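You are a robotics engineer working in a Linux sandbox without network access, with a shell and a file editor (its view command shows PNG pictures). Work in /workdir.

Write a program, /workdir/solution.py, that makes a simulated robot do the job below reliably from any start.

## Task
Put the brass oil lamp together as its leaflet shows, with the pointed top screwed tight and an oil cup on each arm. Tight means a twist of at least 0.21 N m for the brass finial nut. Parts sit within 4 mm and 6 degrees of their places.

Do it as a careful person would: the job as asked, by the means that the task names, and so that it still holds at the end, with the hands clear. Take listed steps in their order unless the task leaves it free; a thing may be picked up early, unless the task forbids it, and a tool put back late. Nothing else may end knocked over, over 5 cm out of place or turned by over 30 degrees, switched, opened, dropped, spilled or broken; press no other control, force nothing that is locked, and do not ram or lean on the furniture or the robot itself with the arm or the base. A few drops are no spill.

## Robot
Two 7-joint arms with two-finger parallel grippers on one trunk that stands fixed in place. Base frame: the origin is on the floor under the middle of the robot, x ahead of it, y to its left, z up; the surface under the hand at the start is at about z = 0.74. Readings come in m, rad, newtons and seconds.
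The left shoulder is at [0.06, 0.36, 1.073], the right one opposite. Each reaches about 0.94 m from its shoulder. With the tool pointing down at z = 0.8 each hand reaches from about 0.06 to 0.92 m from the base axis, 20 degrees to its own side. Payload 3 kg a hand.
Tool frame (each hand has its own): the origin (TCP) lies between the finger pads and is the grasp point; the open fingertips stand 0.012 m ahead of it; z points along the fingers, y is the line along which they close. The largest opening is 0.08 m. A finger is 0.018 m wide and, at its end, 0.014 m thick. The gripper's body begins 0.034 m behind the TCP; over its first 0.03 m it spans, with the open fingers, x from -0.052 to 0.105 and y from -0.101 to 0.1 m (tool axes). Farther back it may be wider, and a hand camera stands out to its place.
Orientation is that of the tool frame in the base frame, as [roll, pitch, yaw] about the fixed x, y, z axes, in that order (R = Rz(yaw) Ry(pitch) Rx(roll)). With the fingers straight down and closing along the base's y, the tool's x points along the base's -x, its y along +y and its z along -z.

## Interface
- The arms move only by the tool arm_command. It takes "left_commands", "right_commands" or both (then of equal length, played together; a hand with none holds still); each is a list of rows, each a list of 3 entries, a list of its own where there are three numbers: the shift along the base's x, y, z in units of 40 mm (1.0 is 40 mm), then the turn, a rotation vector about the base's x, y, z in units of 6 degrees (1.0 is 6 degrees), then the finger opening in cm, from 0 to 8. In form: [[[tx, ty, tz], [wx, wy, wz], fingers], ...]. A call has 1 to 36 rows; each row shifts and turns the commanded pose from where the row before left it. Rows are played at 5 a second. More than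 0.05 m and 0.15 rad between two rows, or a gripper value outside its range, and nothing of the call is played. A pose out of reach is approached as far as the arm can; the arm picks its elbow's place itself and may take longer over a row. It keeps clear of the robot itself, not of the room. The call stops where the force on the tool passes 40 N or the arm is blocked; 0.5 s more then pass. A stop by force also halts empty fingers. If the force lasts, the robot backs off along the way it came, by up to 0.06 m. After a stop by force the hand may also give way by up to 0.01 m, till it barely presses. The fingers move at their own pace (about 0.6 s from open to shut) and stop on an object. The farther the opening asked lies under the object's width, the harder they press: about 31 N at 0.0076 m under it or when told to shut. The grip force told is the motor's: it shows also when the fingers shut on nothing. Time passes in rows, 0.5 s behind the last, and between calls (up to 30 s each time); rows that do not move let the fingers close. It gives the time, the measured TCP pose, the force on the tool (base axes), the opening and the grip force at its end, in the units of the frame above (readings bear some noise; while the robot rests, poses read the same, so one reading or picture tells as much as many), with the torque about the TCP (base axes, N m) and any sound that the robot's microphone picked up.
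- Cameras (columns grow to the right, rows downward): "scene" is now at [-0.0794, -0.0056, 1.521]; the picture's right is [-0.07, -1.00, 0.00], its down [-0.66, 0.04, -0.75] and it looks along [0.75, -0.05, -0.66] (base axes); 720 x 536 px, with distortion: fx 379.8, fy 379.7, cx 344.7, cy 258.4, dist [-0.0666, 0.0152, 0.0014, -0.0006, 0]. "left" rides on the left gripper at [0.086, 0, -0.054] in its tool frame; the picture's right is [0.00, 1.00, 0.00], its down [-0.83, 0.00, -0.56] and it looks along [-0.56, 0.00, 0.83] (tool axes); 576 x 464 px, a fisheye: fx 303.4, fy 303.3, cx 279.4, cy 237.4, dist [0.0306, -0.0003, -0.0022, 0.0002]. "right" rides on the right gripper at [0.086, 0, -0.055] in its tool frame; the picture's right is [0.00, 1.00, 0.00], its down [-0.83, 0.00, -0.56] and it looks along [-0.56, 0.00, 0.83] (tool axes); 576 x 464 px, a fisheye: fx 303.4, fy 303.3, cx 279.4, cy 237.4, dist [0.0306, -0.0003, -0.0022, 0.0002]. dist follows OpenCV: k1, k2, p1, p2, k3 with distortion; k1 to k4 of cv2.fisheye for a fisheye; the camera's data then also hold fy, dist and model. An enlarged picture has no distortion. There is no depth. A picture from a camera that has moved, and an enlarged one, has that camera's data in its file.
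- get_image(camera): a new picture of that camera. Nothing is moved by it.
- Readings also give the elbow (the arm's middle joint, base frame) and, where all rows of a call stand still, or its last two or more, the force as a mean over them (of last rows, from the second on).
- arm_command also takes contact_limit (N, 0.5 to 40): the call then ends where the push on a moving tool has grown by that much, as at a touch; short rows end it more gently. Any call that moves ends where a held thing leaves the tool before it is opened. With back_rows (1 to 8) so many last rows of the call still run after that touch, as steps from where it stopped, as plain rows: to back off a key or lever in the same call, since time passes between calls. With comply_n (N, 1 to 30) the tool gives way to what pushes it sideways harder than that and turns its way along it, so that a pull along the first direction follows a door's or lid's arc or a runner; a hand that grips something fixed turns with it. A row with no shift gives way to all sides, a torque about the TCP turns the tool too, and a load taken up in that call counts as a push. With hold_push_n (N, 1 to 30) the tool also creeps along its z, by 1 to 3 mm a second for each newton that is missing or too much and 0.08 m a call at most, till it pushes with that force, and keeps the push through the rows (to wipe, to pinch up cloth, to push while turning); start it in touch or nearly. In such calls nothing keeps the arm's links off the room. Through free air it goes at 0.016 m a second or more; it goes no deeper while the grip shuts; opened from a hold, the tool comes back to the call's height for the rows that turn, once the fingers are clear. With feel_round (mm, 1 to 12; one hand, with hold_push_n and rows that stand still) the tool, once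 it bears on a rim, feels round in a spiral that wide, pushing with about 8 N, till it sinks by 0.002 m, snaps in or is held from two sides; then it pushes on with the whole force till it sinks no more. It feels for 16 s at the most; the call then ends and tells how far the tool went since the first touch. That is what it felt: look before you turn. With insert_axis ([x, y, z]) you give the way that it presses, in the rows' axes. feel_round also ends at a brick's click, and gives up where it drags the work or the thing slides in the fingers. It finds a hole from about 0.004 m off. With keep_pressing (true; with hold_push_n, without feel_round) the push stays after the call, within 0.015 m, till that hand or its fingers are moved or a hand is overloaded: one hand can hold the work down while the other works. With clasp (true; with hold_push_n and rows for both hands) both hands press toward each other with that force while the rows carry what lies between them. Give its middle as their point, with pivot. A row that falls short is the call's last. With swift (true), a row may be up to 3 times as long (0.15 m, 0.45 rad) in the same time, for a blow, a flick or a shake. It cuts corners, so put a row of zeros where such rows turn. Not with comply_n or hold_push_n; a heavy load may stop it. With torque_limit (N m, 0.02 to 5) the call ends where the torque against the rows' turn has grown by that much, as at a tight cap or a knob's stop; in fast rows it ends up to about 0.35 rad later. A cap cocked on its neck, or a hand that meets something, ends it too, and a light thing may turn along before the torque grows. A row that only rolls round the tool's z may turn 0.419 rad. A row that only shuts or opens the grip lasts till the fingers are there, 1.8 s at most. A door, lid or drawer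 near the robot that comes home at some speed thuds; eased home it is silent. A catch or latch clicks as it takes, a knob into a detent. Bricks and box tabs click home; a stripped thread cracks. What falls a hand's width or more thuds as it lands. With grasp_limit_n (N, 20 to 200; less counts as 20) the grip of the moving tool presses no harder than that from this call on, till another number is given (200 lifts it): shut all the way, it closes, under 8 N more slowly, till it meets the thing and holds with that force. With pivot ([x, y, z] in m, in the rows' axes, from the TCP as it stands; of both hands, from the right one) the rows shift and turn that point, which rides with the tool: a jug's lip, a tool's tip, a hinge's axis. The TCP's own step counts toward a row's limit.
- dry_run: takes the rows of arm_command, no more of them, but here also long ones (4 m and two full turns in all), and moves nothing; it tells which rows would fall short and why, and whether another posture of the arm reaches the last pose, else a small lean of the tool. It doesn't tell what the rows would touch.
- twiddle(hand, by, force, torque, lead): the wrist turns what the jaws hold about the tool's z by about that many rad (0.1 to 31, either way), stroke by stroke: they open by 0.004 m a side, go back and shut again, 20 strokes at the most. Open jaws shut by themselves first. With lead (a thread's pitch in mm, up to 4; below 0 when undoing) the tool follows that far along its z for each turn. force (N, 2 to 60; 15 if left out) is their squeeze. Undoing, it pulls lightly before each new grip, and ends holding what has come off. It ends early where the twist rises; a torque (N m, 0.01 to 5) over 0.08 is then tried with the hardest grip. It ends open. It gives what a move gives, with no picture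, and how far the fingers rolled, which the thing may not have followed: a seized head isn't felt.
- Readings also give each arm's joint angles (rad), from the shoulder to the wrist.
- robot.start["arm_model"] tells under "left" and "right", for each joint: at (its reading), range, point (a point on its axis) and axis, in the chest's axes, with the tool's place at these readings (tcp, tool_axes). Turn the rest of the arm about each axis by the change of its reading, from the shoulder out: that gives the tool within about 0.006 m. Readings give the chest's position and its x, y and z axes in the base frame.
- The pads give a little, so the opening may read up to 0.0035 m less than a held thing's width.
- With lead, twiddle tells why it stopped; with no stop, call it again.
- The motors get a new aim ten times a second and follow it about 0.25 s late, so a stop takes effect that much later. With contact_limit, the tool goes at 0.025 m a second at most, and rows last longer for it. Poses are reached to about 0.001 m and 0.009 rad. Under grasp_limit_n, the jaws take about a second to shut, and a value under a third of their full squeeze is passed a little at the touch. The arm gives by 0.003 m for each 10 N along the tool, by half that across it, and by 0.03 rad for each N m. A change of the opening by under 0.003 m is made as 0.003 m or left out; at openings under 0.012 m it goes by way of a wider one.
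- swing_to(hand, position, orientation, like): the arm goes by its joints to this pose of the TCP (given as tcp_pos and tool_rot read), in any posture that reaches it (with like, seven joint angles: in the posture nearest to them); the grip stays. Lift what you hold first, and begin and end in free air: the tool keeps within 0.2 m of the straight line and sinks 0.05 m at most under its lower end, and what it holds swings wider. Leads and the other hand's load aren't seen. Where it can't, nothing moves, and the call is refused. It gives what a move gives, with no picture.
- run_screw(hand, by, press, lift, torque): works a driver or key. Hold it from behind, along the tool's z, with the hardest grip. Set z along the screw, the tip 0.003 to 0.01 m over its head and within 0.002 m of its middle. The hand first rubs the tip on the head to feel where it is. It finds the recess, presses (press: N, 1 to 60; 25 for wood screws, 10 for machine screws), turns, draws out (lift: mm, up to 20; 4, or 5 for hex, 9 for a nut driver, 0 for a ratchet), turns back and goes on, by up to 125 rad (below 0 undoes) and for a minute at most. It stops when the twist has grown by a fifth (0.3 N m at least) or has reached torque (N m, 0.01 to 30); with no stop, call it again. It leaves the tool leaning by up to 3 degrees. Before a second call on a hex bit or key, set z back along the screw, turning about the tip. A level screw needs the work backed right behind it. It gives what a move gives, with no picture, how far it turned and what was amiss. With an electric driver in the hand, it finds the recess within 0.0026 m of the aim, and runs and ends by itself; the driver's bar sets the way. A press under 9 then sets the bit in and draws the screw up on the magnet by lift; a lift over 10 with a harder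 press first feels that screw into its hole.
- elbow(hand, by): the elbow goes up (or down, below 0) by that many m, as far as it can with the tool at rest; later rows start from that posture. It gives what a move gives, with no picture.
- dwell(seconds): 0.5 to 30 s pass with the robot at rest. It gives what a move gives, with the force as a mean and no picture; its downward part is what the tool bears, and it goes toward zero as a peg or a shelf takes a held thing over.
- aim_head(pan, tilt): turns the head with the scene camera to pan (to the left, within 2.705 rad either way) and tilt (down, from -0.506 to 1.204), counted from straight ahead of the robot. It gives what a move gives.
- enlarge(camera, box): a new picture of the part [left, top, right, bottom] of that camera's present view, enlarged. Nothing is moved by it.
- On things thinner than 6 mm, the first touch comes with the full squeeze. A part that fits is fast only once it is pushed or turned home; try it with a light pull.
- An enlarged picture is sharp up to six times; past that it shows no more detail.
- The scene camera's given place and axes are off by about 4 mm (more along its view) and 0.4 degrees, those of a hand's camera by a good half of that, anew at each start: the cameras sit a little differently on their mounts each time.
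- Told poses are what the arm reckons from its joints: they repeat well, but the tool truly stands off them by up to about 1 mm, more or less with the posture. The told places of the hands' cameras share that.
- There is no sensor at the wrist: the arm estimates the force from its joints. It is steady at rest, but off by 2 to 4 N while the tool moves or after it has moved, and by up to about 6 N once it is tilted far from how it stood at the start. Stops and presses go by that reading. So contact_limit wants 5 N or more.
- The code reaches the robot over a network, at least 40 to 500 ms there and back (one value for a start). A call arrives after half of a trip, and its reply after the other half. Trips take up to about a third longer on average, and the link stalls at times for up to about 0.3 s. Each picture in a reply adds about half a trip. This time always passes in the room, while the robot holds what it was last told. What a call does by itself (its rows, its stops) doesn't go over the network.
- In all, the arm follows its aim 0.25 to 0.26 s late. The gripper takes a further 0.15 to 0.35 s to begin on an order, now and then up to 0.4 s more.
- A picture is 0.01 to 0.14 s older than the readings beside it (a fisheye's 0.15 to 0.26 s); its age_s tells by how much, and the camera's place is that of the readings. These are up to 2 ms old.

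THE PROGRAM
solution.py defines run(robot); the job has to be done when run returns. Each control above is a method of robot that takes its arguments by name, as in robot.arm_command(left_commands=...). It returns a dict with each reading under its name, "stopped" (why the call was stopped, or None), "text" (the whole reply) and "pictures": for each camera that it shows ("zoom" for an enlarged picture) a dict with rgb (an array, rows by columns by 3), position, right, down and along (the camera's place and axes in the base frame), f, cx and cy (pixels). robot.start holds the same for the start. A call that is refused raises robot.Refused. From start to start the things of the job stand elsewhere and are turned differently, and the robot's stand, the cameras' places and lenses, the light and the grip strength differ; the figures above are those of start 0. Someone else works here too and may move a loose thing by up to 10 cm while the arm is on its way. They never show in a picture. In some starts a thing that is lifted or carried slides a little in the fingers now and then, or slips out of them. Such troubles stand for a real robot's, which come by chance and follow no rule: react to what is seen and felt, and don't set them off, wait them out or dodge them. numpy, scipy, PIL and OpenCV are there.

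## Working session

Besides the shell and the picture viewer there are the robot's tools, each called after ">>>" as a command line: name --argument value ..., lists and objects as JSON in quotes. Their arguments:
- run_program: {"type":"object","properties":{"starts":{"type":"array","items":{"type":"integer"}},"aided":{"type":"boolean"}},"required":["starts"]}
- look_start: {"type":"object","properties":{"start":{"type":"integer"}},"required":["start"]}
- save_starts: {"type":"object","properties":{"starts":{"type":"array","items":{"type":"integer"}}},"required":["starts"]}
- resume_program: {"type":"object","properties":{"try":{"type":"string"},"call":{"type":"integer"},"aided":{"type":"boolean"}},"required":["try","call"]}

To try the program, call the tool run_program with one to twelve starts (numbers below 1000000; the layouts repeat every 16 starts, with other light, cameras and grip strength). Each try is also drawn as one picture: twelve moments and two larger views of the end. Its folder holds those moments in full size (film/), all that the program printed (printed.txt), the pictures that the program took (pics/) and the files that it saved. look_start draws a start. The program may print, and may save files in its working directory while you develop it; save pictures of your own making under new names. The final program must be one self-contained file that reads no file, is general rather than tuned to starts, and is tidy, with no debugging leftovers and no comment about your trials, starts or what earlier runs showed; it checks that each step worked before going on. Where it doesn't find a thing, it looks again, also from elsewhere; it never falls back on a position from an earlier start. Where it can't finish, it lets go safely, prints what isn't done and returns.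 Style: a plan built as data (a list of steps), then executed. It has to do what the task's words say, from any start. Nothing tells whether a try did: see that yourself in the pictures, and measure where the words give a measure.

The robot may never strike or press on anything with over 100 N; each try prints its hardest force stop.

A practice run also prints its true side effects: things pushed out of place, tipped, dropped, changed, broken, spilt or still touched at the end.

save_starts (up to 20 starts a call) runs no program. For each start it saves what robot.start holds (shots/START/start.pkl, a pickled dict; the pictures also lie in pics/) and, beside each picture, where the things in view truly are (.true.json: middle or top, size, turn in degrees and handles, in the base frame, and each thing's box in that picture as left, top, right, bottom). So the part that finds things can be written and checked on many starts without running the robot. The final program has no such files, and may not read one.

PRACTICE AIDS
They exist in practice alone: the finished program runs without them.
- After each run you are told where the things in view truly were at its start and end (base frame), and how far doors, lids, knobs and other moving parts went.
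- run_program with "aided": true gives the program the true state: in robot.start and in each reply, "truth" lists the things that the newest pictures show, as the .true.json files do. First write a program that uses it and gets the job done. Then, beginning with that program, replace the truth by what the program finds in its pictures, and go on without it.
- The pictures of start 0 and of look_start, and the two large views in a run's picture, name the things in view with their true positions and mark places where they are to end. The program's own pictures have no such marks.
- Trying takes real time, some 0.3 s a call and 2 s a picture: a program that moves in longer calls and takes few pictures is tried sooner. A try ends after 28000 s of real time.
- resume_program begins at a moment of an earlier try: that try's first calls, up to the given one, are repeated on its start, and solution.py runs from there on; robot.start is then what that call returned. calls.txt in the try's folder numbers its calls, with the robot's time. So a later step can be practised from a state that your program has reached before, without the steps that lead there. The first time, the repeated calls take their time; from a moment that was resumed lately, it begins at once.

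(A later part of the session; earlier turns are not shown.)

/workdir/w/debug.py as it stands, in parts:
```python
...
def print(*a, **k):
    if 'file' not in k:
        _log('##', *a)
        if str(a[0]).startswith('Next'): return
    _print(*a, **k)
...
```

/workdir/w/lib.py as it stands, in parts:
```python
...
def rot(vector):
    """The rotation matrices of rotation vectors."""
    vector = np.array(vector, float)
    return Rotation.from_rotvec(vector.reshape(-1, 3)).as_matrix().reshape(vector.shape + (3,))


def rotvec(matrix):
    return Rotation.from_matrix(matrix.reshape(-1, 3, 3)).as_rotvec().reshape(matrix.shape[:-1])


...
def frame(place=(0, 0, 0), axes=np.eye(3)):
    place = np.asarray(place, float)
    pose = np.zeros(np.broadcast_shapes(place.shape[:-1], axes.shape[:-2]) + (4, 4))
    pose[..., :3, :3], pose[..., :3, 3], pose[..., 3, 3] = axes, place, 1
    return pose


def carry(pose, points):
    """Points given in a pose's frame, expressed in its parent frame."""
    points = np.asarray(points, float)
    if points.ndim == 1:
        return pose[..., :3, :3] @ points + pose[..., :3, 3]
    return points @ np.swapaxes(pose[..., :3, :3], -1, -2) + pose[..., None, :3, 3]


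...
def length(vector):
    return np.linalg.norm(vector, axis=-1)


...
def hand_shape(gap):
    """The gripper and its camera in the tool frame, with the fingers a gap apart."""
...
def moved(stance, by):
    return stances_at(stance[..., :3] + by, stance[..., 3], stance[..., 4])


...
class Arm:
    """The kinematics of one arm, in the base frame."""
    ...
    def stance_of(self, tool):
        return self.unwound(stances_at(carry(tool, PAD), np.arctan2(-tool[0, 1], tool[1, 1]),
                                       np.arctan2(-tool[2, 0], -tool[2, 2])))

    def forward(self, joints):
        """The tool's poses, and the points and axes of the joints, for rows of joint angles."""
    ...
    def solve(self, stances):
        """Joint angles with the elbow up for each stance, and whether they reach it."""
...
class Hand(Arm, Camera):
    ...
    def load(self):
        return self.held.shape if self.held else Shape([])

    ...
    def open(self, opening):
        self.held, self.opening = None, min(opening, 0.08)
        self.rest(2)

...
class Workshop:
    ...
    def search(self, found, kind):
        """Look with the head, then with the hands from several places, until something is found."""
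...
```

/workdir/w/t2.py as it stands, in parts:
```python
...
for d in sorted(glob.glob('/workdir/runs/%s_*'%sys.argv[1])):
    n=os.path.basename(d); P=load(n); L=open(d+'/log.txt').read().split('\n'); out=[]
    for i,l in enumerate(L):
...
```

```bash
cd /workdir; grep " q \[" runs/0[123]*/log.txt | grep -v 034_ | sed 's/runs\///; s/\/log.txt//' | python3 -c "
import sys,re
n=0;m=0
for l in sys.stdin:
    q=[float(x) for x in l.split('q [')[1].strip()[:-1].split()]
    n+=1; m+=q[5]<0.05
    if abs(q[4])>=1.1: print(l.split(':')[0],re.search(r'c\d+',l).group(),re.search(r' [lr] \(.*?\)',l).group(),q)
print(n,m)
"; cat w/src/60_room.py; cat w/mock.py | head -120
```

```text
013_start0 c110  r (0.7653 -0.2656 0.8238 y65 t15.9) [-0.8, 1.3, 1.2, 1.6, -1.1, 1.0, -0.5]
013_start0 c128  r (0.5450 0.2371 0.8296 y75 t16.2) [0.1, 1.3, 1.1, 1.4, -1.2, 0.9, 0.1]
015_start12 c105  r (0.7388 -0.2798 0.8251 y55 t16.0) [-0.9, 1.2, 1.2, 1.7, -1.2, 0.9, -0.3]
015_start12 c124  l (0.7114 0.2212 0.8296 y-30 t15.6) [-0.8, 1.1, 1.1, 1.9, -1.3, 0.8, 0.4]
015_start12 c143  l (0.5402 0.1869 0.7981 y-106 t-48.2) [-0.3, 0.9, 1.0, 2.1, -1.5, 1.6, -0.4]
015_start12 c150  l (0.5912 0.1038 0.7988 y-60 t33.1) [-0.9, 1.3, 1.1, 2.1, -1.7, 0.5, 0.3]
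015_start12 c156  r (0.5821 0.1059 0.8210 y60 t7.9) [-0.1, 1.1, 1.0, 1.6, -1.1, 0.9, 0.2]
015_start12 c212  l (0.6825 0.1344 0.8166 y-45 t36.1) [-0.8, 1.2, 1.1, 1.9, -1.7, 0.4, 0.5]
015_start12 c219  l (0.6900 -0.0409 0.9757 y-45 t35.8) [-0.5, 1.1, 1.3, 1.7, -1.5, 0.7, 0.5]
015_start12 c225  l (0.6922 -0.0394 0.9750 y-45 t35.9) [-0.5, 1.1, 1.3, 1.7, -1.4, 0.7, 0.5]
015_start12 c231  l (0.6919 -0.0397 0.9748 y-45 t36.1) [-0.5, 1.1, 1.3, 1.7, -1.4, 0.7, 0.5]
015_start12 c237  l (0.6917 -0.0392 0.9746 y-45 t36.6) [-0.5, 1.1, 1.3, 1.7, -1.5, 0.6, 0.5]
015_start12 c243  l (0.6921 -0.0390 0.9751 y-45 t36.6) [-0.5, 1.1, 1.3, 1.7, -1.5, 0.6, 0.5]
015_start12 c286  r (0.5094 -0.2737 0.8229 y15 t24.0) [0.4, 0.3, -0.0, 2.4, 2.2, -0.0, -2.2]
015_start12 c429  r (0.6144 -0.2223 0.8273 y90 t-15.9) [2.6, -0.8, -2.2, 2.0, -1.1, 1.1, -0.6]
015_start12 c439  r (0.6151 -0.2225 0.8258 y90 t-15.5) [2.6, -0.8, -2.2, 2.0, -1.1, 1.1, -0.6]
015_start12 c455  r (0.6136 -0.2220 0.8252 y90 t-15.7) [2.6, -0.8, -2.2, 2.0, -1.1, 1.1, -0.6]
015_start2 c18  l (0.4032 0.0308 0.8267 y-60 t23.7) [1.3, 0.3, -0.4, 2.5, 1.8, 0.2, -1.8]
015_start2 c38  l (0.7178 0.0960 0.8138 y-30 t31.9) [0.8, 0.8, -0.3, 1.8, 1.4, 0.2, -1.2]
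015_start2 c58  l (0.4913 -0.0640 0.8385 y-75 t36.2) [0.7, 0.5, 0.1, 2.1, 1.6, 0.3, -2.1]
015_start7 c37  l (0.6649 0.2297 0.8140 y-0 t31.8) [0.3, 0.7, 0.2, 2.0, 1.3, -0.3, -1.0]
015_start7 c80  l (0.5614 0.1324 0.8096 y-45 t31.8) [0.7, 0.5, -0.2, 2.2, 2.0, 0.2, -2.1]
015_start7 c101  r (0.8078 -0.1726 0.8252 y71 t15.7) [-0.5, 1.4, 1.2, 1.2, -1.1, 1.0, -0.6]
015_start7 c175  r (0.5869 0.1326 0.8229 y60 t8.2) [-0.0, 1.1, 1.0, 1.5, -1.1, 0.9, 0.2]
015_start7 c349  r (0.6246 -0.2049 0.8287 y90 t-0.0) [-0.8, 1.1, 1.2, 2.0, -1.2, 1.1, -0.6]
015_start9 c23  l (0.6403 0.2813 0.8222 y-30 t31.9) [0.0, 0.5, 0.2, 2.1, 1.7, 0.1, -2.0]
015_start9 c92  l (0.8991 0.3903 0.8052 y-180 t-40.1) [-0.7, 1.5, 1.1, 1.2, -1.8, 0.5, -2.4]
015_start9 c175  l (0.7018 0.3069 0.7988 y-164 t-47.9) [-0.3, 0.7, 0.3, 2.0, -2.3, 0.5, -0.7]
017_start1 c112  r (0.8309 -0.3004 0.8266 y25 t8.1) [-0.6, 1.3, 1.1, 1.2, -1.1, 1.1, 0.1]
017_start1 c173  r (0.6372 0.1877 0.8035 y60 t11.0) [0.2, 1.4, 1.0, 1.1, -1.1, 1.0, 0.1]
017_start1 c184  r (0.6259 0.1722 0.8240 y56 t15.9) [0.1, 1.3, 1.0, 1.3, -1.2, 0.9, 0.3]
017_start102 c18  l (0.5256 -0.1073 0.8220 y-45 t32.1) [0.6, 0.7, 0.0, 1.9, -1.3, -0.1, 1.2]
017_start102 c151  l (0.6591 0.1348 0.8031 y-181 t-42.3) [-0.1, 0.7, 0.5, 2.0, -2.1, 0.5, -1.0]
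017_start104 c58  l (0.7046 0.2120 0.8418 y-30 t31.8) [0.3, 0.6, 0.1, 2.0, 1.2, 0.1, -1.4]
017_start105 c7  l (0.6443 0.2831 0.8234 y-30 t31.9) [-0.1, 0.5, 0.3, 2.1, 1.7, 0.0, -2.0]
017_start105 c101  r (0.7299 -0.2501 0.8250 y18 t15.6) [-0.7, 1.0, 1.0, 1.8, -1.2, 0.7, 0.5]
017_start105 c132  l (0.6654 0.4009 0.8304 y-15 t15.9) [-1.2, 1.0, 1.1, 2.1, -1.4, 0.7, 0.5]
017_start105 c150  l (0.7038 0.3064 0.7988 y-163 t-47.9) [-0.9, 1.0, 1.0, 2.1, -2.4, 0.9, -1.2]
017_start105 c157  l (0.6853 0.2132 0.7995 y-30 t33.1) [-1.0, 1.3, 1.1, 2.0, -1.9, 0.6, 0.7]
017_start105 c162  l (0.6691 0.2201 0.8229 y-30 t7.9) [-0.9, 1.2, 1.2, 1.9, -1.3, 1.0, 0.4]
017_start105 c169  l (0.6697 0.0372 1.0203 y-75 t8.1) [-0.5, 1.1, 1.5, 1.6, -1.1, 1.4, -0.3]
017_start105 c180  l (0.7417 0.0242 1.0468 y-49 t12.0) [-0.3, 1.1, 1.4, 1.3, -1.1, 1.3, 0.0]
017_start105 c222  r (0.7571 -0.1334 0.8222 y45 t23.9) [-0.7, 1.4, 1.2, 1.6, -1.4, 0.8, 0.1]
017_start105 c229  r (0.6856 -0.0145 0.9779 y30 t24.0) [-0.5, 1.0, 1.3, 1.8, -1.3, 0.9, 0.7]
017_start105 c254  r (0.6704 -0.1248 0.8215 y15 t24.1) [-0.7, 1.2, 1.2, 2.0, -1.8, 0.8, 1.1]
017_start107 c151  l (0.7434 0.3897 0.7985 y-88 t-47.6) [2.7, -1.2, -2.2, 1.4, -1.6, 1.6, -0.7]
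017_start107 c158  l (0.6887 0.2351 0.7995 y-30 t33.0) [2.1, -1.4, -2.0, 2.0, -1.9, 0.6, 0.6]
017_start107 c163  l (0.6756 0.2407 0.8217 y-30 t8.1) [2.2, -1.2, -1.9, 1.9, -1.4, 1.0, 0.4]
017_start107 c170  l (0.6604 0.0560 1.0210 y-75 t8.0) [2.6, -1.1, -1.6, 1.6, -1.1, 1.4, -0.3]
017_start107 c181  l (0.7315 0.0439 1.0471 y-48 t11.7) [2.7, -1.1, -1.7, 1.4, -1.1, 1.3, 0.1]
017_start107 c187  l (0.7381 0.0471 1.0411 y-47 t3.7) [2.9, -1.2, -1.6, 1.2, -1.2, 1.6, 0.1]
017_start107 c189  l (0.7382 0.0489 1.0474 y-46 t4.0) [2.9, -1.2, -1.6, 1.1, -1.2, 1.6, 0.1]
017_start107 c191  l (0.7385 0.0497 1.0519 y-46 t4.0) [2.9, -1.2, -1.6, 1.1, -1.2, 1.6, 0.1]
017_start110 c7  l (0.6494 0.2751 0.8223 y-30 t31.8) [0.2, 0.5, 0.0, 2.1, 1.7, 0.1, -1.9]
017_start110 c27  l (0.6315 0.1110 0.8147 y-45 t32.0) [0.1, 0.6, 0.4, 2.0, 1.4, -0.0, -1.8]
017_start110 c133  l (0.7110 0.2244 0.7989 y-159 t-48.0) [2.6, -1.0, -2.2, 2.0, -2.2, 1.0, -1.0]
017_start110 c140  l (0.6678 0.0657 0.7996 y-30 t33.2) [2.5, -1.4, -2.0, 1.9, -2.0, 0.7, 1.0]
017_start110 c223  l (0.6516 -0.0725 0.8210 y-30 t24.0) [2.9, -1.3, -2.0, 1.6, -1.7, 0.9, 0.9]
017_start110 c230  l (0.7430 -0.0475 0.9765 y-72 t24.2) [2.9, -1.5, -1.6, 1.3, -1.3, 1.2, -0.3]
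017_start110 c235  l (0.6672 0.0667 0.8046 y-30 t24.4) [2.5, -1.4, -1.9, 1.9, -1.8, 0.9, 0.8]
017_start110 c246  l (0.6514 0.0855 0.8235 y-45 t23.6) [2.4, -1.5, -1.8, 2.0, -1.7, 0.9, 0.4]
017_start110 c253  l (0.7467 -0.0451 0.9767 y-74 t24.3) [2.9, -1.4, -1.6, 1.2, -1.3, 1.2, -0.4]
017_start110 c258  l (0.6760 0.0756 0.8032 y-30 t24.6) [2.5, -1.4, -1.9, 1.8, -1.8, 0.8, 0.8]
017_start110 c269  l (0.6568 0.0948 0.8234 y-45 t23.8) [2.4, -1.4, -1.9, 1.9, -1.7, 0.8, 0.4]
017_start110 c276  l (0.7463 -0.0437 0.9771 y-74 t23.7) [2.9, -1.4, -1.6, 1.2, -1.3, 1.2, -0.4]
017_start110 c282  l (0.6751 0.0752 0.8043 y-30 t24.5) [2.5, -1.4, -1.9, 1.9, -1.8, 0.9, 0.8]
017_start12 c49  r (0.5979 0.1375 0.8413 y45 t32.1) [-1.8, -0.9, 2.6, 1.7, 1.3, 0.3, -1.0]
017_start12 c128  l (0.7115 0.2205 0.8301 y-30 t15.8) [-0.8, 1.1, 1.1, 1.8, -1.3, 0.7, 0.4]
017_start12 c146  l (0.5420 0.1876 0.7985 y-101 t-48.0) [-0.3, 0.9, 1.0, 2.0, -1.4, 1.6, -0.3]
017_start12 c153  l (0.6746 0.2250 0.7990 y-30 t33.0) [-0.9, 1.2, 1.0, 2.0, -1.9, 0.4, 0.8]
017_start12 c158  l (0.6595 0.2329 0.8228 y-30 t8.1) [-0.9, 1.0, 1.1, 2.0, -1.2, 0.9, 0.4]
017_start12 c204  r (0.8325 -0.1130 0.8092 y-99 t-46.1) [-2.5, -1.4, 2.1, 1.1, 2.0, 1.4, 1.2]
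017_start12 c214  l (0.6861 0.1327 0.8135 y-45 t35.9) [-0.9, 1.4, 1.2, 1.9, -1.8, 0.6, 0.4]
017_start12 c221  l (0.6780 0.0409 0.9754 y-30 t35.7) [-0.7, 1.0, 1.3, 1.9, -1.6, 0.7, 0.9]
017_start12 c227  l (0.6777 0.0431 0.9742 y-30 t35.8) [-0.7, 1.0, 1.3, 1.9, -1.6, 0.7, 0.9]
017_start12 c233  l (0.6775 0.0438 0.9744 y-30 t35.7) [-0.7, 1.0, 1.3, 1.9, -1.6, 0.7, 0.9]
017_start12 c242  r (0.7638 -0.1420 0.8236 y75 t23.8) [-2.2, -1.2, 2.1, 1.5, 1.6, 1.2, -1.8]
017_start12 c249  r (0.6729 -0.0406 0.9773 y45 t23.8) [-1.6, -1.0, 1.8, 1.8, 1.4, 1.0, -1.1]
017_start12 c255  r (0.6722 -0.0430 0.9770 y45 t24.3) [-1.6, -1.0, 1.8, 1.8, 1.4, 1.0, -1.1]
017_start12 c261  r (0.6722 -0.0431 0.9773 y45 t22.5) [-1.6, -1.0, 1.8, 1.8, 1.4, 1.0, -1.1]
017_start12 c269  r (0.6202 -0.2353 0.8287 y30 t-7.7) [-1.8, -1.1, 1.9, 1.9, 1.1, 1.2, -1.0]
017_start12 c271  r (0.5589 -0.1934 0.8271 y45 t-8.1) [-1.6, -1.1, 1.9, 2.1, 1.1, 1.1, -1.1]
017_start12 c278  r (0.7454 -0.0685 0.9781 y-45 t0.3) [-2.0, -1.2, 1.8, 1.2, 1.2, 1.5, 0.8]
017_start12 c287  l (0.6086 -0.2146 0.8233 y-75 t24.1) [0.1, 1.3, 1.1, 1.3, -1.1, 0.7, -0.1]
017_start12 c303  r (0.7248 -0.0045 1.0475 y-0 t8.0) [-1.9, -1.1, 1.7, 1.2, 1.1, 1.5, 0.1]
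017_start12 c313  r (0.7197 -0.0040 1.0483 y15 t8.3) [-1.9, -1.1, 1.8, 1.3, 1.1, 1.4, -0.2]
017_start12 c323  r (0.7329 -0.0045 1.0479 y-0 t8.3) [-1.9, -1.1, 1.7, 1.2, 1.1, 1.5, 0.1]
017_start12 c333  r (0.5163 -0.2717 0.8220 y15 t23.6) [-1.4, -1.0, 1.9, 2.5, 1.9, 0.7, -1.3]
017_start12 c340  r (0.8046 -0.0352 0.9769 y90 t24.3) [-2.4, -1.2, 2.1, 0.9, 1.4, 1.5, -1.6]
017_start12 c354  l (0.7130 0.1902 0.8136 y-29 t33.0) [-0.7, 1.1, 0.9, 1.9, -1.7, 0.4, 0.8]
017_start12 c356  l (0.7066 0.1647 0.8082 y-168 t-39.0) [-0.5, 1.0, 0.9, 1.9, -2.0, 0.8, -1.3]
017_start98 c18  l (0.3991 0.0286 0.8272 y-60 t23.8) [1.4, 0.3, -0.5, 2.5, 1.8, 0.2, -1.8]
017_start98 c38  l (0.7142 0.1000 0.8148 y-30 t32.1) [0.8, 0.8, -0.4, 1.8, 1.5, 0.2, -1.3]
017_start98 c58  l (0.4835 -0.0725 0.8415 y-60 t32.2) [1.0, 0.5, -0.1, 2.1, 1.7, 0.1, -1.8]
017_start98 c82  r (0.6087 -0.2144 0.8102 y60 t32.1) [0.5, 0.5, -0.3, 2.2, 1.5, 0.5, -2.1]
017_start98 c180  l (0.5972 0.2204 0.7985 y-160 t-48.1) [0.4, 0.5, -0.1, 2.3, -2.1, 0.5, -0.5]
019_start107 c1  l (0.7381 0.0474 1.0418 y-47 t3.7) [2.9, -1.2, -1.6, 1.2, -1.2, 1.6, 0.1]
020_start107 c1  l (0.7381 0.0474 1.0418 y-47 t3.7) [2.9, -1.2, -1.6, 1.2, -1.2, 1.6, 0.1]
020_start107 c3  l (0.7391 0.0492 1.0470 y-46 t4.1) [2.9, -1.3, -1.5, 1.1, -1.3, 1.6, 0.1]
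023_start1 c2  r (0.7175 -0.1152 0.8800 y60 t66.1) [-0.5, 1.2, 0.7, 1.5, -1.8, -0.5, 0.6]
024_start10 c11  l (0.6520 0.2879 0.8219 y-30 t32.0) [-0.5, 0.6, 0.7, 2.2, 1.1, -0.2, -1.6]
024_start10 c92  l (0.7310 -0.0460 0.8858 y-60 t59.9) [0.5, 0.8, -0.0, 1.6, 1.9, 0.5, -2.2]
024_start104 c159  r (0.6451 0.1438 0.8094 y30 t33.2) [0.5, 0.9, 0.2, 1.5, -1.1, 0.2, 1.0]
024_start104 c168  r (0.5648 0.1370 0.7999 y150 t-50.7) [0.7, 0.9, 0.3, 1.5, -1.3, 1.2, -0.8]
024_start105 c10  l (0.6436 0.2826 0.8233 y-30 t31.7) [-0.5, 0.6, 0.8, 2.2, 1.1, -0.2, -1.6]
024_start105 c31  l (0.7549 0.2276 0.8146 y-30 t32.2) [0.2, 0.7, 0.1, 1.8, 1.1, 0.1, -1.3]
024_start105 c53  r (0.5659 0.1367 0.8408 y45 t31.9) [0.3, 0.8, 0.4, 1.8, -1.2, 0.1, 0.9]
024_start107 c8  r (0.5294 0.0735 0.8222 y45 t31.8) [0.7, 0.6, -0.1, 2.0, -1.4, -0.2, 1.2]
024_start107 c37  r (0.7381 0.0049 0.8804 y75 t66.0) [0.7, 0.8, -0.4, 1.6, 1.9, 1.1, -2.2]
024_start110 c169  r (0.5433 0.2160 0.7983 y180 t-47.8) [0.7, 0.9, 0.4, 1.5, -1.6, 0.9, -1.0]
024_start110 c263  l (0.5314 -0.2825 0.8237 y-0 t23.8) [0.6, 1.1, 0.6, 1.2, -1.1, 1.0, 1.5]
024_start13 c105  r (0.7462 -0.1261 0.8859 y60 t59.8) [0.5, 0.7, -0.3, 1.8, 1.9, 0.8, -2.3]
024_start13 c154  l (0.6570 0.2703 0.7984 y-153 t-47.9) [0.0, 0.6, 0.2, 2.1, -2.0, 0.6, -0.6]
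024_start13 c251  r (0.5431 -0.0349 0.8226 y30 t24.1) [0.4, 0.5, 0.1, 2.2, -1.1, 0.0, 1.0]
024_start13 c287  l (0.5138 -0.3029 0.8223 y-30 t24.1) [0.5, 1.1, 0.7, 1.3, -1.2, 0.8, 1.1]
024_start15 c11  l (0.6522 0.0714 0.8229 y0 t31.8) [0.0, 0.7, 0.4, 1.9, -1.5, 0.4, 1.7]
024_start15 c159  l (0.6319 0.1135 0.7987 y-180 t-47.9) [0.7, 0.6, -0.3, 2.0, -2.3, 0.3, -0.3]
024_start15 c262  l (0.5726 0.0961 0.8193 y-60 t31.9) [0.4, 0.5, 0.2, 2.2, 1.5, 0.2, -2.0]
024_start3 c11  l (0.5329 0.0204 0.8218 y-60 t31.7) [0.4, 0.5, 0.3, 2.1, 1.6, 0.0, -2.0]
024_start3 c56  r (0.6242 0.2324 0.8387 y45 t36.2) [0.4, 1.0, 0.5, 1.4, -1.1, 0.3, 0.7]
024_start3 c107  r (0.7633 -0.1122 0.8806 y60 t65.7) [0.6, 0.8, -0.5, 1.7, 2.0, 1.0, -2.3]
024_start3 c155  l (0.6424 0.2215 0.7976 y107 t-48.0) [-0.3, 0.6, 0.4, 2.1, 1.3, 0.6, 0.7]
024_start4 c114  r (0.7817 -0.1264 0.8740 y75 t72.0) [0.5, 0.9, -0.5, 1.5, 1.9, 1.3, -2.3]
024_start5 c64  l (0.5798 0.0515 0.8412 y-45 t32.3) [0.0, 0.6, 0.7, 2.2, 1.2, -0.2, -1.5]
024_start5 c118  r (0.7188 -0.1067 0.8799 y60 t65.7) [0.8, 0.7, -0.7, 1.9, 2.2, 1.1, -2.3]
026_start10 c11  l (0.6514 0.2884 0.8227 y-30 t31.9) [-0.5, 0.6, 0.7, 2.2, 1.1, -0.2, -1.6]
026_start10 c30  l (0.7433 -0.0363 0.8802 y-75 t66.2) [0.7, 0.9, -0.3, 1.5, 1.9, 1.0, -2.2]
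026_start105 c10  l (0.6437 0.2829 0.8222 y-30 t32.1) [-0.5, 0.7, 0.8, 2.2, 1.1, -0.2, -1.7]
026_start105 c34  l (0.7554 0.2273 0.8141 y-30 t32.2) [0.2, 0.7, 0.0, 1.8, 1.1, 0.1, -1.3]
026_start200 c29  l (0.7507 0.0189 0.8864 y-60 t59.8) [0.5, 0.7, -0.1, 1.6, 1.9, 0.6, -2.2]
026_start200 c38  l (0.8204 0.0649 0.8133 y93 t-30.1) [0.6, 1.3, -0.6, 0.9, 1.3, 1.2, 1.4]
026_start201 c51  l (0.7563 0.2240 0.8138 y-30 t31.9) [0.3, 0.7, 0.0, 1.8, 1.1, 0.1, -1.3]
026_start201 c72  r (0.6331 -0.0415 0.8133 y15 t31.7) [0.2, 0.7, 0.3, 1.9, -1.6, 0.2, 1.6]
026_start201 c80  r (0.6330 -0.0410 0.8136 y15 t32.2) [0.1, 0.7, 0.3, 1.9, -1.6, 0.2, 1.6]
026_start201 c88  r (0.6328 -0.0412 0.8146 y15 t31.9) [0.1, 0.7, 0.4, 1.9, -1.6, 0.3, 1.6]
026_start201 c98  r (0.6324 -0.0403 0.8143 y15 t32.1) [-0.0, 0.7, 0.5, 1.9, -1.7, 0.3, 1.6]
026_start201 c107  r (0.6332 -0.0416 0.8141 y15 t31.9) [0.0, 0.7, 0.4, 1.9, -1.7, 0.3, 1.6]
026_start201 c117  r (0.6326 -0.0410 0.8140 y15 t31.9) [0.0, 0.7, 0.4, 1.9, -1.6, 0.3, 1.6]
026_start201 c127  r (0.6324 -0.0410 0.8133 y15 t32.0) [0.0, 0.7, 0.4, 1.9, -1.7, 0.3, 1.6]
026_start201 c137  r (0.6331 -0.0414 0.8136 y15 t32.1) [0.0, 0.7, 0.4, 1.9, -1.7, 0.3, 1.6]
026_start201 c147  r (0.6326 -0.0413 0.8137 y15 t32.0) [0.0, 0.7, 0.4, 1.9, -1.7, 0.3, 1.6]
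026_start201 c157  r (0.6327 -0.0414 0.8137 y15 t31.8) [0.1, 0.7, 0.4, 1.9, -1.6, 0.3, 1.6]
026_start201 c166  r (0.6328 -0.0419 0.8132 y15 t32.2) [0.0, 0.7, 0.4, 1.9, -1.7, 0.3, 1.6]
026_start201 c175  r (0.6348 -0.0413 0.8140 y15 t32.0) [0.0, 0.7, 0.4, 1.9, -1.6, 0.3, 1.6]
026_start201 c185  r (0.6328 -0.0413 0.8135 y15 t32.2) [-0.0, 0.7, 0.5, 1.9, -1.7, 0.3, 1.6]
026_start201 c195  r (0.6333 -0.0414 0.8143 y15 t31.7) [0.0, 0.7, 0.4, 1.9, -1.6, 0.3, 1.6]
026_start201 c205  r (0.6327 -0.0406 0.8136 y15 t32.3) [0.0, 0.7, 0.4, 1.9, -1.7, 0.3, 1.6]
026_start201 c215  r (0.6334 -0.0413 0.8135 y15 t31.8) [-0.0, 0.7, 0.5, 1.9, -1.7, 0.3, 1.6]
026_start201 c226  r (0.6328 -0.0411 0.8136 y15 t32.2) [0.0, 0.7, 0.4, 1.9, -1.7, 0.3, 1.6]
026_start201 c235  r (0.6323 -0.0405 0.8133 y15 t31.8) [0.4, 0.7, 0.0, 1.9, -1.5, 0.1, 1.6]
026_start201 c243  r (0.6337 -0.0404 0.8134 y15 t31.9) [0.3, 0.7, 0.1, 1.9, -1.5, 0.1, 1.6]
026_start201 c251  r (0.6332 -0.0416 0.8138 y15 t31.9) [0.2, 0.7, 0.2, 1.9, -1.6, 0.2, 1.6]
026_start201 c259  r (0.6331 -0.0415 0.8132 y15 t32.1) [0.2, 0.7, 0.2, 1.9, -1.6, 0.2, 1.6]
026_start201 c267  r (0.6325 -0.0410 0.8142 y15 t32.1) [0.1, 0.7, 0.3, 1.9, -1.6, 0.2, 1.6]
026_start201 c275  r (0.6333 -0.0408 0.8138 y15 t32.0) [0.1, 0.7, 0.4, 1.9, -1.6, 0.3, 1.6]
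026_start201 c283  r (0.6335 -0.0410 0.8131 y15 t31.8) [0.0, 0.7, 0.4, 1.9, -1.7, 0.3, 1.6]
026_start203 c9  r (0.5279 0.0720 0.8224 y45 t32.0) [0.4, 0.7, 0.2, 2.0, -1.7, -0.0, 1.4]
026_start203 c75  r (0.7409 0.0059 0.8860 y75 t60.0) [0.5, 0.8, -0.2, 1.6, 1.7, 0.8, -2.1]
026_start6 c10  l (0.5274 -0.1073 0.8219 y-45 t32.0) [0.2, 0.7, 0.5, 1.9, -1.6, 0.1, 1.3]
026_start6 c105  l (0.5949 -0.0729 0.8031 y-131 t-45.2) [0.6, 0.9, 0.3, 1.5, -1.2, 1.3, -0.8]
026_start6 c108  l (0.5860 -0.0530 0.8054 y-158 t-41.7) [0.6, 0.7, 0.2, 1.8, -1.4, 0.8, -0.9]
026_start6 c112  r (0.6060 0.0063 0.7999 y115 t-48.1) [0.5, 0.9, 0.4, 1.4, -1.1, 1.4, -0.7]
026_start6 c117  l (0.5961 -0.0748 0.8000 y-129 t-47.8) [0.7, 1.0, 0.2, 1.4, -1.1, 1.3, -0.8]
< truncated lines 164-223 >
...start408 c192  r (0.5772 0.1271 0.7992 y150 t-50.8) [0.8, 0.9, 0.2, 1.5, -1.3, 1.1, -0.9]
032_start410 c10  l (0.6501 0.2883 0.8219 y-30 t32.1) [-0.5, 0.7, 0.8, 2.2, 1.1, -0.2, -1.7]
032_start410 c198  r (0.7157 -0.2621 0.8013 y179 t-45.0) [0.2, 0.7, -0.1, 1.8, -2.6, 0.1, -0.4]
032_start414 c104  l (0.7113 0.2241 0.7980 y-160 t-47.8) [0.1, 0.7, 0.1, 1.9, -2.0, 0.5, -0.8]
032_start414 c239  r (0.5198 -0.4351 0.8286 y0 t24.0) [-1.0, 0.5, 1.0, 2.6, 1.1, -0.4, -1.3]
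2417 190

# ------------------------------------------------------------------ what is known of the room

STACK = [FOOT, COLLAR, DISH, VASE, BEAD, BRACKET, REEL, FINIAL]
SEATS = {kind: frame(Z * sum(below.height for below in STACK[:level]))
         for level, kind in enumerate(STACK)}
SOCKETS = SEATS[BRACKET] @ SPOKES @ frame([ARM_LENGTH, 0, MM])
THREAD_LENGTH = 7 * MM      # how far above its seat the finial rests before it is screwed


class Lamp:
    """The lamp as far as it is built. Its pose turns with the bracket."""

    def __init__(self, pose):
        self.pose, self.stack, self.cups = pose, [FOOT], set()
        self.settled = self.tight = False
        self.goal = self.place      # where it is to be drawn to
        self.finial_rise = THREAD_LENGTH

    @property
    def place(self):
        return self.pose[:3, 3]

    @property
    def tip(self):
        return self.place + Z * ROD.height

    def part(self, kind):
        return Thing(kind, shifted(self.pose @ SEATS[kind], Z * self.finial_rise * (kind is FINIAL)))

    def cup(self, socket):
        return Thing(CUP, self.pose @ SOCKETS[socket])

    @property
    def things(self):
        return [self.part(kind) for kind in self.stack] + [self.cup(socket) for socket in self.cups]

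    def sight(self, view, reach=0.13):
        """Correct the lamp's pose by a picture; returns whether the lamp was found in it."""
        shape = combined(self.things).placed(inverse(self.pose))
        armed = BRACKET in self.stack

        def fitted(pose, yaws):
            return max((fit(view, shape, pose @ frame(axes=about(Z, yaw * DEG)),
                            (5, 5, 0, 0, 0, 8 * armed)) for yaw in yaws), key=lambda match: match[1])

        pose, support = fitted(self.pose, [0])
        if support < 0.42:
            base = combined(self.things[:STACK.index(BRACKET)]).placed(inverse(self.pose))
            found, _ = slide_into_place(view, materials(view)["brass"], base, self.pose, reach)
            yaws = range(0, 360 if 0 < len(self.cups) < 5 else 72, 12) if armed else [0]
            pose, support = max((pose, support), fitted(found, yaws), key=lambda match: match[1])
        if support > 0.35:
            self.pose = pose
        return support > 0.35

    def evidence(self, view, thing):
        """How clearly a picture shows a part sitting in its place on the lamp, from 0 to 1."""
        cover = combined(other for other in self.things if length(other.middle - thing.middle) > 0.01)
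        pose, support = max((fit(view, thing.kind, thing.pose @ frame(axes=about(Z, yaw * DEG)),
                                 (3, 3, 2, 0, 0, 8 * (thing.kind.symmetry > 0)), cover, reach=4 * MM)
                             for yaw in (range(0, 72, 12) if thing.kind.symmetry else [0])),
                            key=lambda match: match[1])
        return support if abs(pose[2, 3] - thing.pose[2, 3]) < 3.5 * MM else 0.0

    def review(self, view):
        """Bring the list of fitted parts in line with a picture of the whole lamp."""
        for kind in STACK[len(self.stack):len(self.stack) + 1]:
            if self.evidence(view, self.part(kind)) > 0.5:
                self.stack.append(kind)
        if self.stack[-1] is FINIAL and not self.tight:
            if self.evidence(view, self.part(FINIAL)) < 0.3:
                self.finial_rise = THREAD_LENGTH - self.finial_rise
            if self.evidence(view, self.part(FINIAL)) < 0.3:
                self.stack, self.finial_rise = self.stack[:-1], THREAD_LENGTH
        for socket in range(len(SOCKETS) * self.tight):
            evidence = self.evidence(view, self.cup(socket))
            if evidence > 0.5:
                self.cups.add(socket)
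            elif evidence < 0.25:
                self.cups.discard(socket)


class Room:
    """The lamp, the loose parts and the furniture, as they were last seen."""

    def __init__(self):
        self.lamp, self.loose = None, []
        self.mishaps = []           # stances at which a grasp has failed
        self.spots, self.fixed = np.zeros((0, 3)), np.zeros((0, 3))

    @property
    def built(self):
        return self.lamp.things if self.lamp else []

    @property
    def top(self):
        return combined(self.built).surface[:, 2].max(initial=TABLE_Z + ROD.height)

    def near_lamp(self, points):
        return length(points[..., :2] - (self.lamp.place[:2] if self.lamp else np.inf)) < 0.2

    def obstacles(self, without=None, lamp=True, keep=None):
        """Points on everything, less one loose part, less the lamp, or only those a test keeps."""
        things = [thing for thing in self.loose if thing is not without] + self.built * lamp
        points = np.vstack([self.fixed, combined(things).surface])
        return cKDTree(points if keep is None else points[keep(points)])

    def brink(self, points):
        """From 0 to 1 and more: how likely a thing dropped at these points is to leave the table."""
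        edges = ConvexHull(self.spots[:, :2]).equations
        return np.maximum(1 + np.max(points[..., :2] @ edges[:, :2].T + edges[:, 2], -1) / 0.18, 0)

    def elbow_room(self, points, **selection):
        """How far places on the table are from the nearest obstacle or the table's edge."""
        around = grid(np.arange(0.2, 1.25, 0.0125), np.arange(-0.75, 0.75, 0.0125))
        off_limits = around[cKDTree(self.spots[:, :2]).query(around)[0] > 0.01]
        blocked = np.vstack([off_limits, self.obstacles(**selection).data[:, :2]])
        return cKDTree(blocked).query(points[..., :2])[0]

    def update(self, view, area=within_work_area, wanted=None):
        """Take note of the parts that a picture shows, and forget those that are gone from it."""
        found, masks = detect(view, self.built, area, wanted), materials(view)

        def replaced(old):
            return any(length(new.middle - old.middle) < 0.028 for new in found)

        def gone(old):
            return sample(masks["table"], view.project(old.shape.surface)[None]).mean() > 0.8

        for old in self.loose:
            if area(old.middle) and not replaced(old):
                again = find_again(view, masks, old)
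                if old.kind is wanted and not (again and again.as_laid_out):
                    cover = combined(self.built + found)
                    again = pick_out(view, masks, wanted, old.middle, cover) or again
                if again and not replaced(again):
                    found.append(again)
        feet = [thing for thing in found if thing.kind is FOOT]
        if feet and not self.lamp:
            self.lamp = Lamp(max(feet, key=lambda foot: foot.support).pose)
        found = [thing for thing in found if thing.kind is not FOOT]
        self.loose = found + [old for old in self.loose if not replaced(old) and not gone(old)]
        return found

    def misfit(self, views):
        """The shift that makes the known parts agree with nearer pictures of them."""
        shifts = [np.zeros(3)]
        for view in views:
            masks = materials(view)
            for thing in self.loose + self.built:
                seen = length(thing.middle - view.eye) < 0.55 and find_again(view, masks, thing)
                if seen:
                    shifts.append((seen.middle - thing.middle) * [1, 1, 0])
        return np.median(shifts, 0)

    def shift(self, by):
        self.spots, self.fixed = self.spots + by, self.fixed + by
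        for thing in self.loose + [self.lamp] * bool(self.lamp):
            thing.pose = shifted(thing.pose, by)

# planning-only mock: python3 mock.py SEED...  (seed<16: true layout; <1000: jittered; else shuffled)
import os; os.environ['OMP_NUM_THREADS']=os.environ['OPENBLAS_NUM_THREADS']='1'
from tp import *
import io,contextlib,traceback
EV=[]; W={}
V=os.environ.get('V')
def ev(*a):
    t=' '.join(map(str,a))
    if not(t.startswith('Setback') and t in EV[-1:]): EV.append(t)
def st_(s): return '(%.3f %.3f %.3f y%.0f t%.0f)'%(*s[:3],s[3]/DEG,s[4]/DEG)
def put(h,T):
    h.link.readings[h.name+'_tcp_pos']=T[:3,3]; h.link.readings[h.name+'_tool_rot']=Rotation.from_matrix(T[:3,:3]).as_euler('xyz')
def follow(h,stances,pace,**k):
    s=np.array(stances[-1],float); L=W['shop'].room.lamp
    if k and h.held and h.held.kind is CUP and s[2]>.9: s[2]=max(s[2],L.cup(0).pose[2,3]+CUP.grip_z)
    if h.opening: h.link.readings[h.name+'_finger_gap']=h.opening
    if W.get('drag'): W['drag'].pose=shifted(W['drag'].pose,(s-h.stance)[:3]*[1,1,0])
    put(h,tool_at(s))
Hand.follow=follow
def play(h,shifts,turns,**k):
    T=h.tool; put(h,frame(T[:3,3]+np.sum(shifts,0),rot(np.sum(turns,0))@T[:3,:3])); L=W['shop'].room.lamp
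    h.link.readings[h.name+'_finger_gap']=h.opening or (h.held.kind.width if h.held else W['t'].kind.width if h.stance[2]<.82 else 2*(VASE if VASE in L.stack else ROD).radius)
    h.link.readings[h.name+'_ft_torque']=[0,0,0 if h.opening else .4]
Hand.play=play
_open=Hand.open
def open_(h,o):
    room=W['shop'].room; t=W.pop('drag',None)
    if t: room.loose.append(t)
    elif h.held and length((h.stance[:3]-room.lamp.place)[:2])>.075:
        p=h.tool@h.held.pose; k=h.held.kind
        if p[2,2]>.85: room.loose.append(Thing(k,frame([*p[:2,3],TABLE_Z],about(Z,np.arctan2(p[1,0],p[0,0])))))
        else: room.loose.append(Thing(k,frame([*carry(p,k.middle)[:2],TABLE_Z],about(Z,np.arctan2(p[1,2],p[0,2])))@min(k.rests,key=lambda r:abs(r[2,2]-p[2,2]-.2))))
    _open(h,o)
Hand.open=open_
Hand.twist=0; Hand.raise_elbow=Hand.see_load=lambda *a:None; Hand.look=lambda h:1
Link.__call__=lambda *a,**k:{'stopped':'x'}
Lamp.evidence=lambda *a:1; Lamp.sight=lambda *a,**k:True
lib.fit=lambda v,k,p,*a,**kw:(p,1)
Workshop.survey=lambda s,w=None:s.park(*s.hands)
Workshop.look_about=lambda s,h,p,w,r=.14:[t for t in s.room.loose if length(t.middle-p)<r]
def rb(s,h,v):
    a=spun(X,h.stance[3]); return np.r_[a,a@s.room.lamp.tip]
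Workshop.rod_bearing=rb
def hook(n,pre=None,post=None):
    f=getattr(Workshop,n,None)
    def g(*a):
        pre and pre(*a); r=f(*a); post and post(*a); return r
    if f: setattr(Workshop,n,g)
def pick(s,g,*a):
    W['t']=g.thing
    if V or g.cost>8: ev('pick',g.thing.kind.name.split()[-1],g.hand.name[0],st_(g.stance),'c%.0f'%g.cost)
    if W['rng'].random()<W['mover']:
        for _ in range(30):
            d=spun(X,W['rng'].uniform(0,7))*W['rng'].uniform(.04,.1); p=g.thing.middle+d
            if s.room.elbow_room(p,without=g.thing)>g.thing.kind.radius+.02 and min(h.distance(p) for h in s.hands)<.86:
                g.thing=Thing(g.thing.kind,g.thing.pose); W['t'].pose=shifted(W['t'].pose,d); ev('moved',p[:2].round(2)); break
hook('reach_for',pick)
hook('draw_nearer',lambda s,g:(W.update(drag=g.thing),ev('PINCH',g.thing.kind.name.split()[-1])))
hook('set_down',lambda s,h,*a:ev('RE',h.held.kind.name.split()[-1]))
hook('draw_lamp',None,lambda s,*a:ev('LAMP',s.room.lamp.place[:2].round(2)))
hook('push_lamp',None,lambda s,*a:ev('PUSH',s.room.lamp.place[:2].round(2)))
_tr=Hand.travel
def travel(h,g,room):
    rng=W['rng']
    if h.held and rng.random()<float(os.environ.get('DR',0)):
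        k=h.held.kind; rests=[r for r in k.rests if r[2,2]>.9 or k not in (DISH,BRACKET) and (r[2,2]>-.9 or os.environ.get('UP'))]
        while True:
            p=h.stance[:3]+(g[:3]-h.stance[:3])*rng.random()+rng.normal(0,.06,3); p[2]=TABLE_Z
            t=Thing(k,frame(p,about(Z,rng.uniform(0,7)))@rests[rng.integers(len(rests))]); S=t.shape.surface
            if room.brink(p)<.85 and room.obstacles().query(S)[0].min()>.004 and length((S-room.lamp.place)[:,:2]).min()>.064 and room.elbow_room(p,lamp=False)>.012: break
        room.loose.append(t); h.held=None; ev('DROP',k.name.split()[-1],p[:2].round(2),'z%.1f r%.2f'%(t.pose[2,2],length(p-room.lamp.place))); raise Setback('')
    try: _tr(h,g,room)
    except Setback: ev('NOWAY',st_(h.stance),st_(g)); W['noway']=(h,h.stance,g); raise
Hand.travel=travel
def pr(t):
    if not t.startswith(('Next','Setback: .')) or V: ev(t[:60])
lib.print=pr
LAY=[layout(18 if i==2 else i) for i in range(16)]
def railof(raw): return [t for t in raw if 'rail' in t['name']][0]
SQ=[i for i in range(16) if abs(railof(LAY[i])['yaw']+90)<10]
def setup(seed):
    rng=W['rng']=np.random.default_rng(seed); i=seed%16; shop,s=shop_for(i); W['shop']=shop; room=shop.room; raw=LAY[i]; W.pop('drag',None)
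    T=[t for t in map(true_thing,raw) if t]; W['mover']=float(os.environ.get('MV',.06))*(seed>=16)
    v=shop.head.develop(s['pictures']['scene']); room.spots,room.fixed=furniture(v,T)
    hull=ConvexHull(room.spots[:,:2]).equations; G=grid(np.arange(.25,1.2,.0125),np.arange(-.7,.7,.0125),[TABLE_Z]); G=G[(G[:,:2]@hull[:,:2].T+hull[:,2]).max(1)<1e-6]
    t=railof(raw); F=carry(frame(t['centre'],about(Z,t['yaw']*DEG)),grid(np.arange(-.17,.171,.01),[-.024,-.012,0,.012,.026],[.007]))
    room.fixed=np.vstack([F,room.fixed[room.fixed[:,0]>.97]]); room.spots=G[cKDTree(room.fixed[:,:2]).query(G[:,:2])[0]>.01]
    room.lamp=Lamp(frame([t for t in T if t.kind is FOOT][0].pose[:3,3]+(seed>=16)*rng.uniform(-1,1,3)*[1,1,0]*(.02 if seed>=1000 else .006)))
    for k in [BRACKET,DISH,COLLAR,VASE,BEAD,REEL,FINIAL]+[CUP]*5:
        own=[t for t in T if t.kind is k][:1]; T=[t for t in T if t not in own]
        if own and (seed<1000 or i not in SQ):
            room.loose.append(Thing(k,shifted(own[0].pose,(seed>=16)*rng.uniform(-1,1,3)*[1,1,0]*(.015 if seed>=1000 else .006)*(own[0].middle[2]<.757 or k is not CUP)))); continue
        pool=[t for j in (SQ if i in SQ else range(16)) for t in map(true_thing,LAY[j]) if t and (t.kind is k or k in (COLLAR,VASE,BEAD,REEL,FINIAL) and t.kind in (COLLAR,VASE,BEAD,REEL,FINIAL))]
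        while True:
            p=np.r_[pool[rng.integers(len(pool))].middle[:2]+rng.uniform(-.03,.03,2),TABLE_Z]
            if room.elbow_room(p)>k.radius+.022 and min(h.distance(p) for h in shop.hands)<.888: break
        room.loose.append(Thing(k,frame(p,about(Z,rng.uniform(0,7)))))
    return shop
def go(seed):
    EV.clear(); shop=setup(seed); t0=time.time(); lib.Workshop=lambda r:shop; lib.TRIES_PER_STEP=5; lib.TROUBLES=(Setback,)
    try: shop.park(*shop.hands); lib.run(None)
    except Exception: ev('CRASH',traceback.format_exc()[-500:])
    lib.Workshop=Workshop
    ok=EV[-1].startswith('The lamp is'); print(seed,'OK' if ok else 'FAIL','%.0fs'%(time.time()-t0),('\n' if V else '; ').join(EV[:-1] if ok else EV).replace('0.','.').replace('  ',' '),flush=True)
    return shop
if __name__=='__main__':
    for a in sys.argv[1:]: go(int(a))
```

```bash
cd /workdir; cat > w/t6.py <<'E'
import sys,pickle; sys.path.insert(0,'/workdir/w')
from lib import *
np.set_printoptions(suppress=True,precision=2,linewidth=200)
s=pickle.load(open('/workdir/runs/034_start5010/start.pkl','rb'))
A=Arm(s['arm_model']['right'],frame(s["chest position"], rot(rotvec(np.transpose(s["chest axes"])))))
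H=hand_shape(.05).surface
for q in [[0.2,0.7,0.8,2.1,1.8,-0.4,-2.2],[0.1,0.6,0.6,1.6,2.86,-0.58,-3.4],[-0.3,0.2,0.7,2.2,2.86,-0.58,-2.9],[0.2, 0.7, -0.1, 1.8, -2.6, 0.1, -0.4]]:
    q=np.array(q); st=A.stance_of(A.forward(q[None])[0][0]); print(st*[1,1,1,57.3,57.3])
    for up in (0,.1,.2):
        g=A.solve(moved(st,Z*up)[None])[0][0]
        T=A.forward(np.linspace(q,g,11))[0]; d=T[:,:3,3]-T[0,:3,3]; P=carry(T,H)
        print('  ',up,g,'tcp',d.min(0),d.max(0),'low',(P[...,2].min(1)-P[0,:,2].min()).min().round(3),'turn',np.degrees(length(rotvec(T[:,:3,:3]@T[0,:3,:3].T)).max()).round())
E
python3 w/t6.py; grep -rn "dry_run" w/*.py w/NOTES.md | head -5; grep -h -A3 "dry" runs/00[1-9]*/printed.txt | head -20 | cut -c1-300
```

```text
[ 0.44  0.02  0.8  61.14 22.14]
   0 [ 0.45  0.47  0.29  2.46 -0.08 -0.13 -0.3 ] tcp [ 0. -0.  0.] [0.06 0.01 0.01] low -0.001 turn 8.0
   0.1 [ 0.77  0.16  0.08  2.48  0.53  0.14 -0.74] tcp [ 0. -0.  0.] [0.03 0.02 0.1 ] low 0.0 turn 7.0
   0.2 [ 0.78 -0.07  0.02  2.46  0.27  0.39 -0.5 ] tcp [ 0. -0.  0.] [0.05 0.04 0.2 ] low 0.0 turn 12.0
[ 0.57 -0.02  0.95 56.61 27.61]
   0 [ 0.55  0.23  0.07  2.24  0.63  0.26 -0.95] tcp [ 0.   -0.05 -0.01] [0.09 0.   0.03] low -0.014 turn 21.0
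   0.1 [ 0.57  0.05  0.02  2.21  0.41  0.47 -0.74] tcp [ 0.   -0.04  0.  ] [0.11 0.02 0.12] low -0.001 turn 27.0
   0.2 [ 0.55 -0.06  0.01  2.08  0.3   0.7  -0.62] tcp [ 0.   -0.03  0.  ] [0.12 0.04 0.22] low 0.0 turn 34.0
[ 0.46 -0.23  0.94 20.17 12.86]
   0 [ 0.31 -0.21  0.    2.78  0.03  0.35 -0.07] tcp [ 0.   -0.07  0.  ] [0.11 0.   0.05] low -0.004 turn 26.0
   0.1 [ 0.3  -0.44  0.    2.68  0.02  0.68 -0.06] tcp [ 0.   -0.05  0.  ] [0.13 0.03 0.13] low 0.0 turn 34.0
   0.2 [ 0.3  -0.55  0.    2.5   0.02  0.97 -0.06] tcp [ 0.   -0.04  0.  ] [0.15 0.06 0.22] low 0.0 turn 42.0
[  0.7   -0.26   0.79 179.19 -42.32]
   0 [ 0.07  0.69  0.03  1.83 -2.51  0.14 -0.56] tcp [-0. -0. -0.] [0. 0. 0.] low -0.001 turn 1.0
   0.1 [ 0.05  0.48 -0.01  1.95 -2.08  0.04 -1.02] tcp [-0. -0.  0.] [0.  0.  0.1] low 0.0 turn 1.0
   0.2 [ 0.04  0.25 -0.02  2.14 -1.24  0.03 -1.86] tcp [-0. -0.  0.] [0.   0.01 0.2 ] low 0.0 turn 2.0
```

```bash
cd /workdir; cat w/ed.py; grep -n "def hand_shape" -A22 w/src/20_shapes.py; grep -n "^class Shape" -A62 w/src/20_shapes.py; grep -n "def grid" -A4 w/src/10_geometry.py;  grep -n "def carry" -A8 w/src/10_geometry.py
```

```text
import glob
def sub(name, old, new, count=1):
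    f=glob.glob(f'/workdir/w/src/{name}*.py')[0] if name[0].isdigit() else name
    s=open(f).read()
    assert s.count(old)>=1, ('missing', old[:60])
    assert count==0 or s.count(old)==count, ('count', s.count(old), old[:60])
    open(f,'w').write(s.replace(old,new))
def between_(name, start, end, new):
    f=glob.glob(f'/workdir/w/src/{name}*.py')[0]
    s=open(f).read(); i=s.index(start); j=s.index(end,i+1) if end else len(s)
    open(f,'w').write(s[:i]+new+s[j:])
217:def hand_shape(gap):
218-    """The gripper and its camera in the tool frame, with the fingers a gap apart."""
219-    def box(centre, half, turn=(0, 0, 0)):
220-        return Box(*half), frame(np.array(centre) * MM, rot(np.array(turn) * DEG))
221-
222-    pieces = [box((0, 0, -47), (21, 101, 13)), box((0, 0, -80), (32, 103, 20)),
223-              box((-41, 0, -66.5), (11, 16, 18.5)), box((50, 0, -79), (34, 10, 7), (0, -23, 0)),
224-              box((89.5, 0, -61), (11, 16, 11), (0, -34, 0))]
225-    for side in (-1, 1):
226-        inner = side * gap / 2 / MM
227-        pieces += [box((0, inner + side * 7.25, 3), (9, 7.25, 9)),
228-                   box((0, inner + side * 17.2, -14.5), (10.5, 3.5, 10.5), (side * 30, 0, 0)),
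229-                   box((0, inner + side * 19, -29), (10.5, 7, 6))]
230-    return Shape(pieces)
231-
232-
233-@dataclass(eq=False)
234-class Thing:
235-    """A part somewhere in the room, and the share of its outline that was seen there."""
236-
237-    kind: Kind
238-    pose: np.ndarray
239-    support: float = 1.0
108:class Shape:
109-    """A rigid body made of pieces, each with its pose in the body."""
110-
111-    def __init__(self, pieces):
112-        self.pieces = list(pieces)
113-
114-    def placed(self, pose):
115-        return Shape((piece, pose @ at) for piece, at in self.pieces)
116-
117-    def __add__(self, other):
118-        return Shape(self.pieces + other.pieces)
119-
120-    @property
121-    def surface(self):
122-        return np.vstack([np.zeros((0, 3))] + [carry(at, piece.surface) for piece, at in self.pieces])
123-
124-    def distance(self, points):
125-        return np.min([piece.distance(carry(inverse(at), points)) for piece, at in self.pieces], 0)
126-
127-    def blocks(self, points, eye):
128-        hidden = np.zeros(len(points), bool)
129-        for piece, at in self.pieces:
130-            back = inverse(at)
131-            hidden[~hidden] = piece.blocks(carry(back, points[~hidden]), carry(back, eye))
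132-        return hidden
133-
134-
135-class Kind(Shape):
136-    """One sort of part. Upright, it is gripped with the pads' middle at grip_z mm; they then
137-    bear on it at bearing_z mm, where it is width mm wide."""
138-
139-    def __init__(self, name, body, grip_z, width, bearing_z=None, extra=(), symmetry=0,
140-                 reversible=False):
141-        super().__init__([(body, frame())] + list(extra))
142-        self.name, self.body, self.metal, self.height = name, body, body.metal, body.height
143-        self.grip_z, self.width, self.bearing_z = grip_z * MM, width * MM, (bearing_z or grip_z) * MM
144-        widest = body.outline[body.outline[:, 0] == body.radius, 1].mean()
145-        self.lying_grip_z = np.clip(widest, 13 * MM, self.height - 6 * MM)
146-        self.symmetry, self.reversible = symmetry, reversible
147-        self.radius = max(piece.radius + length(at[:2, 3]) for piece, at in self.pieces)
148-        self.middle = Z * self.height / 2
149-        self.rests = self._rests(body) if self.radius < 40 * MM else [frame()]
150-
151-    def _rests(self, body):
152-        """The poses in which the part can lie on a table at the origin, upright first."""
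153-        rows, columns = np.nonzero(body.field <= 0)
154-        mass_centre = np.array([0, np.average(rows, weights=columns) * body.CELL + body.corner[1]])
155-        hull = ConvexHull(np.vstack([body.outline, body.outline * [-1, 1]]))
156-        rests = [frame()]
157-        for ends, (across, up, offset) in zip(hull.points[hull.simplices], hull.equations):
158-            tilt = np.arctan2(abs(across), -up)
159-            span = np.sort((ends - mass_centre) @ [-up, across])
160-            steady = span[0] < -1.5 * MM and span[1] > 1.5 * MM
161-            repeated = across < -1e-6 or tilt < DEG or (self.reversible and tilt > 91 * DEG)
162-            if steady and not repeated:
163-                axes = about(Y, tilt)
164-                rests.append(frame([-(axes @ self.middle)[0], 0, -offset], axes))
165-        return rests
166-
167-
168-def bored(outline, metal="brass", countersunk=False):
169-    """A turned part with the bore for the rod, which is always countersunk below."""
170-    top = outline[-1][1]
86:def grid(*values):
87-    return np.array(list(itertools.product(*values)), float)
88-
89-
90-inverse = np.linalg.inv
51:def carry(pose, points):
52-    """Points given in a pose's frame, expressed in its parent frame."""
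53-    points = np.asarray(points, float)
54-    if points.ndim == 1:
55-        return pose[..., :3, :3] @ points + pose[..., :3, 3]
56-    return points @ np.swapaxes(pose[..., :3, :3], -1, -2) + pose[..., None, :3, 3]
57-
58-
59-def shifted(pose, by):
```

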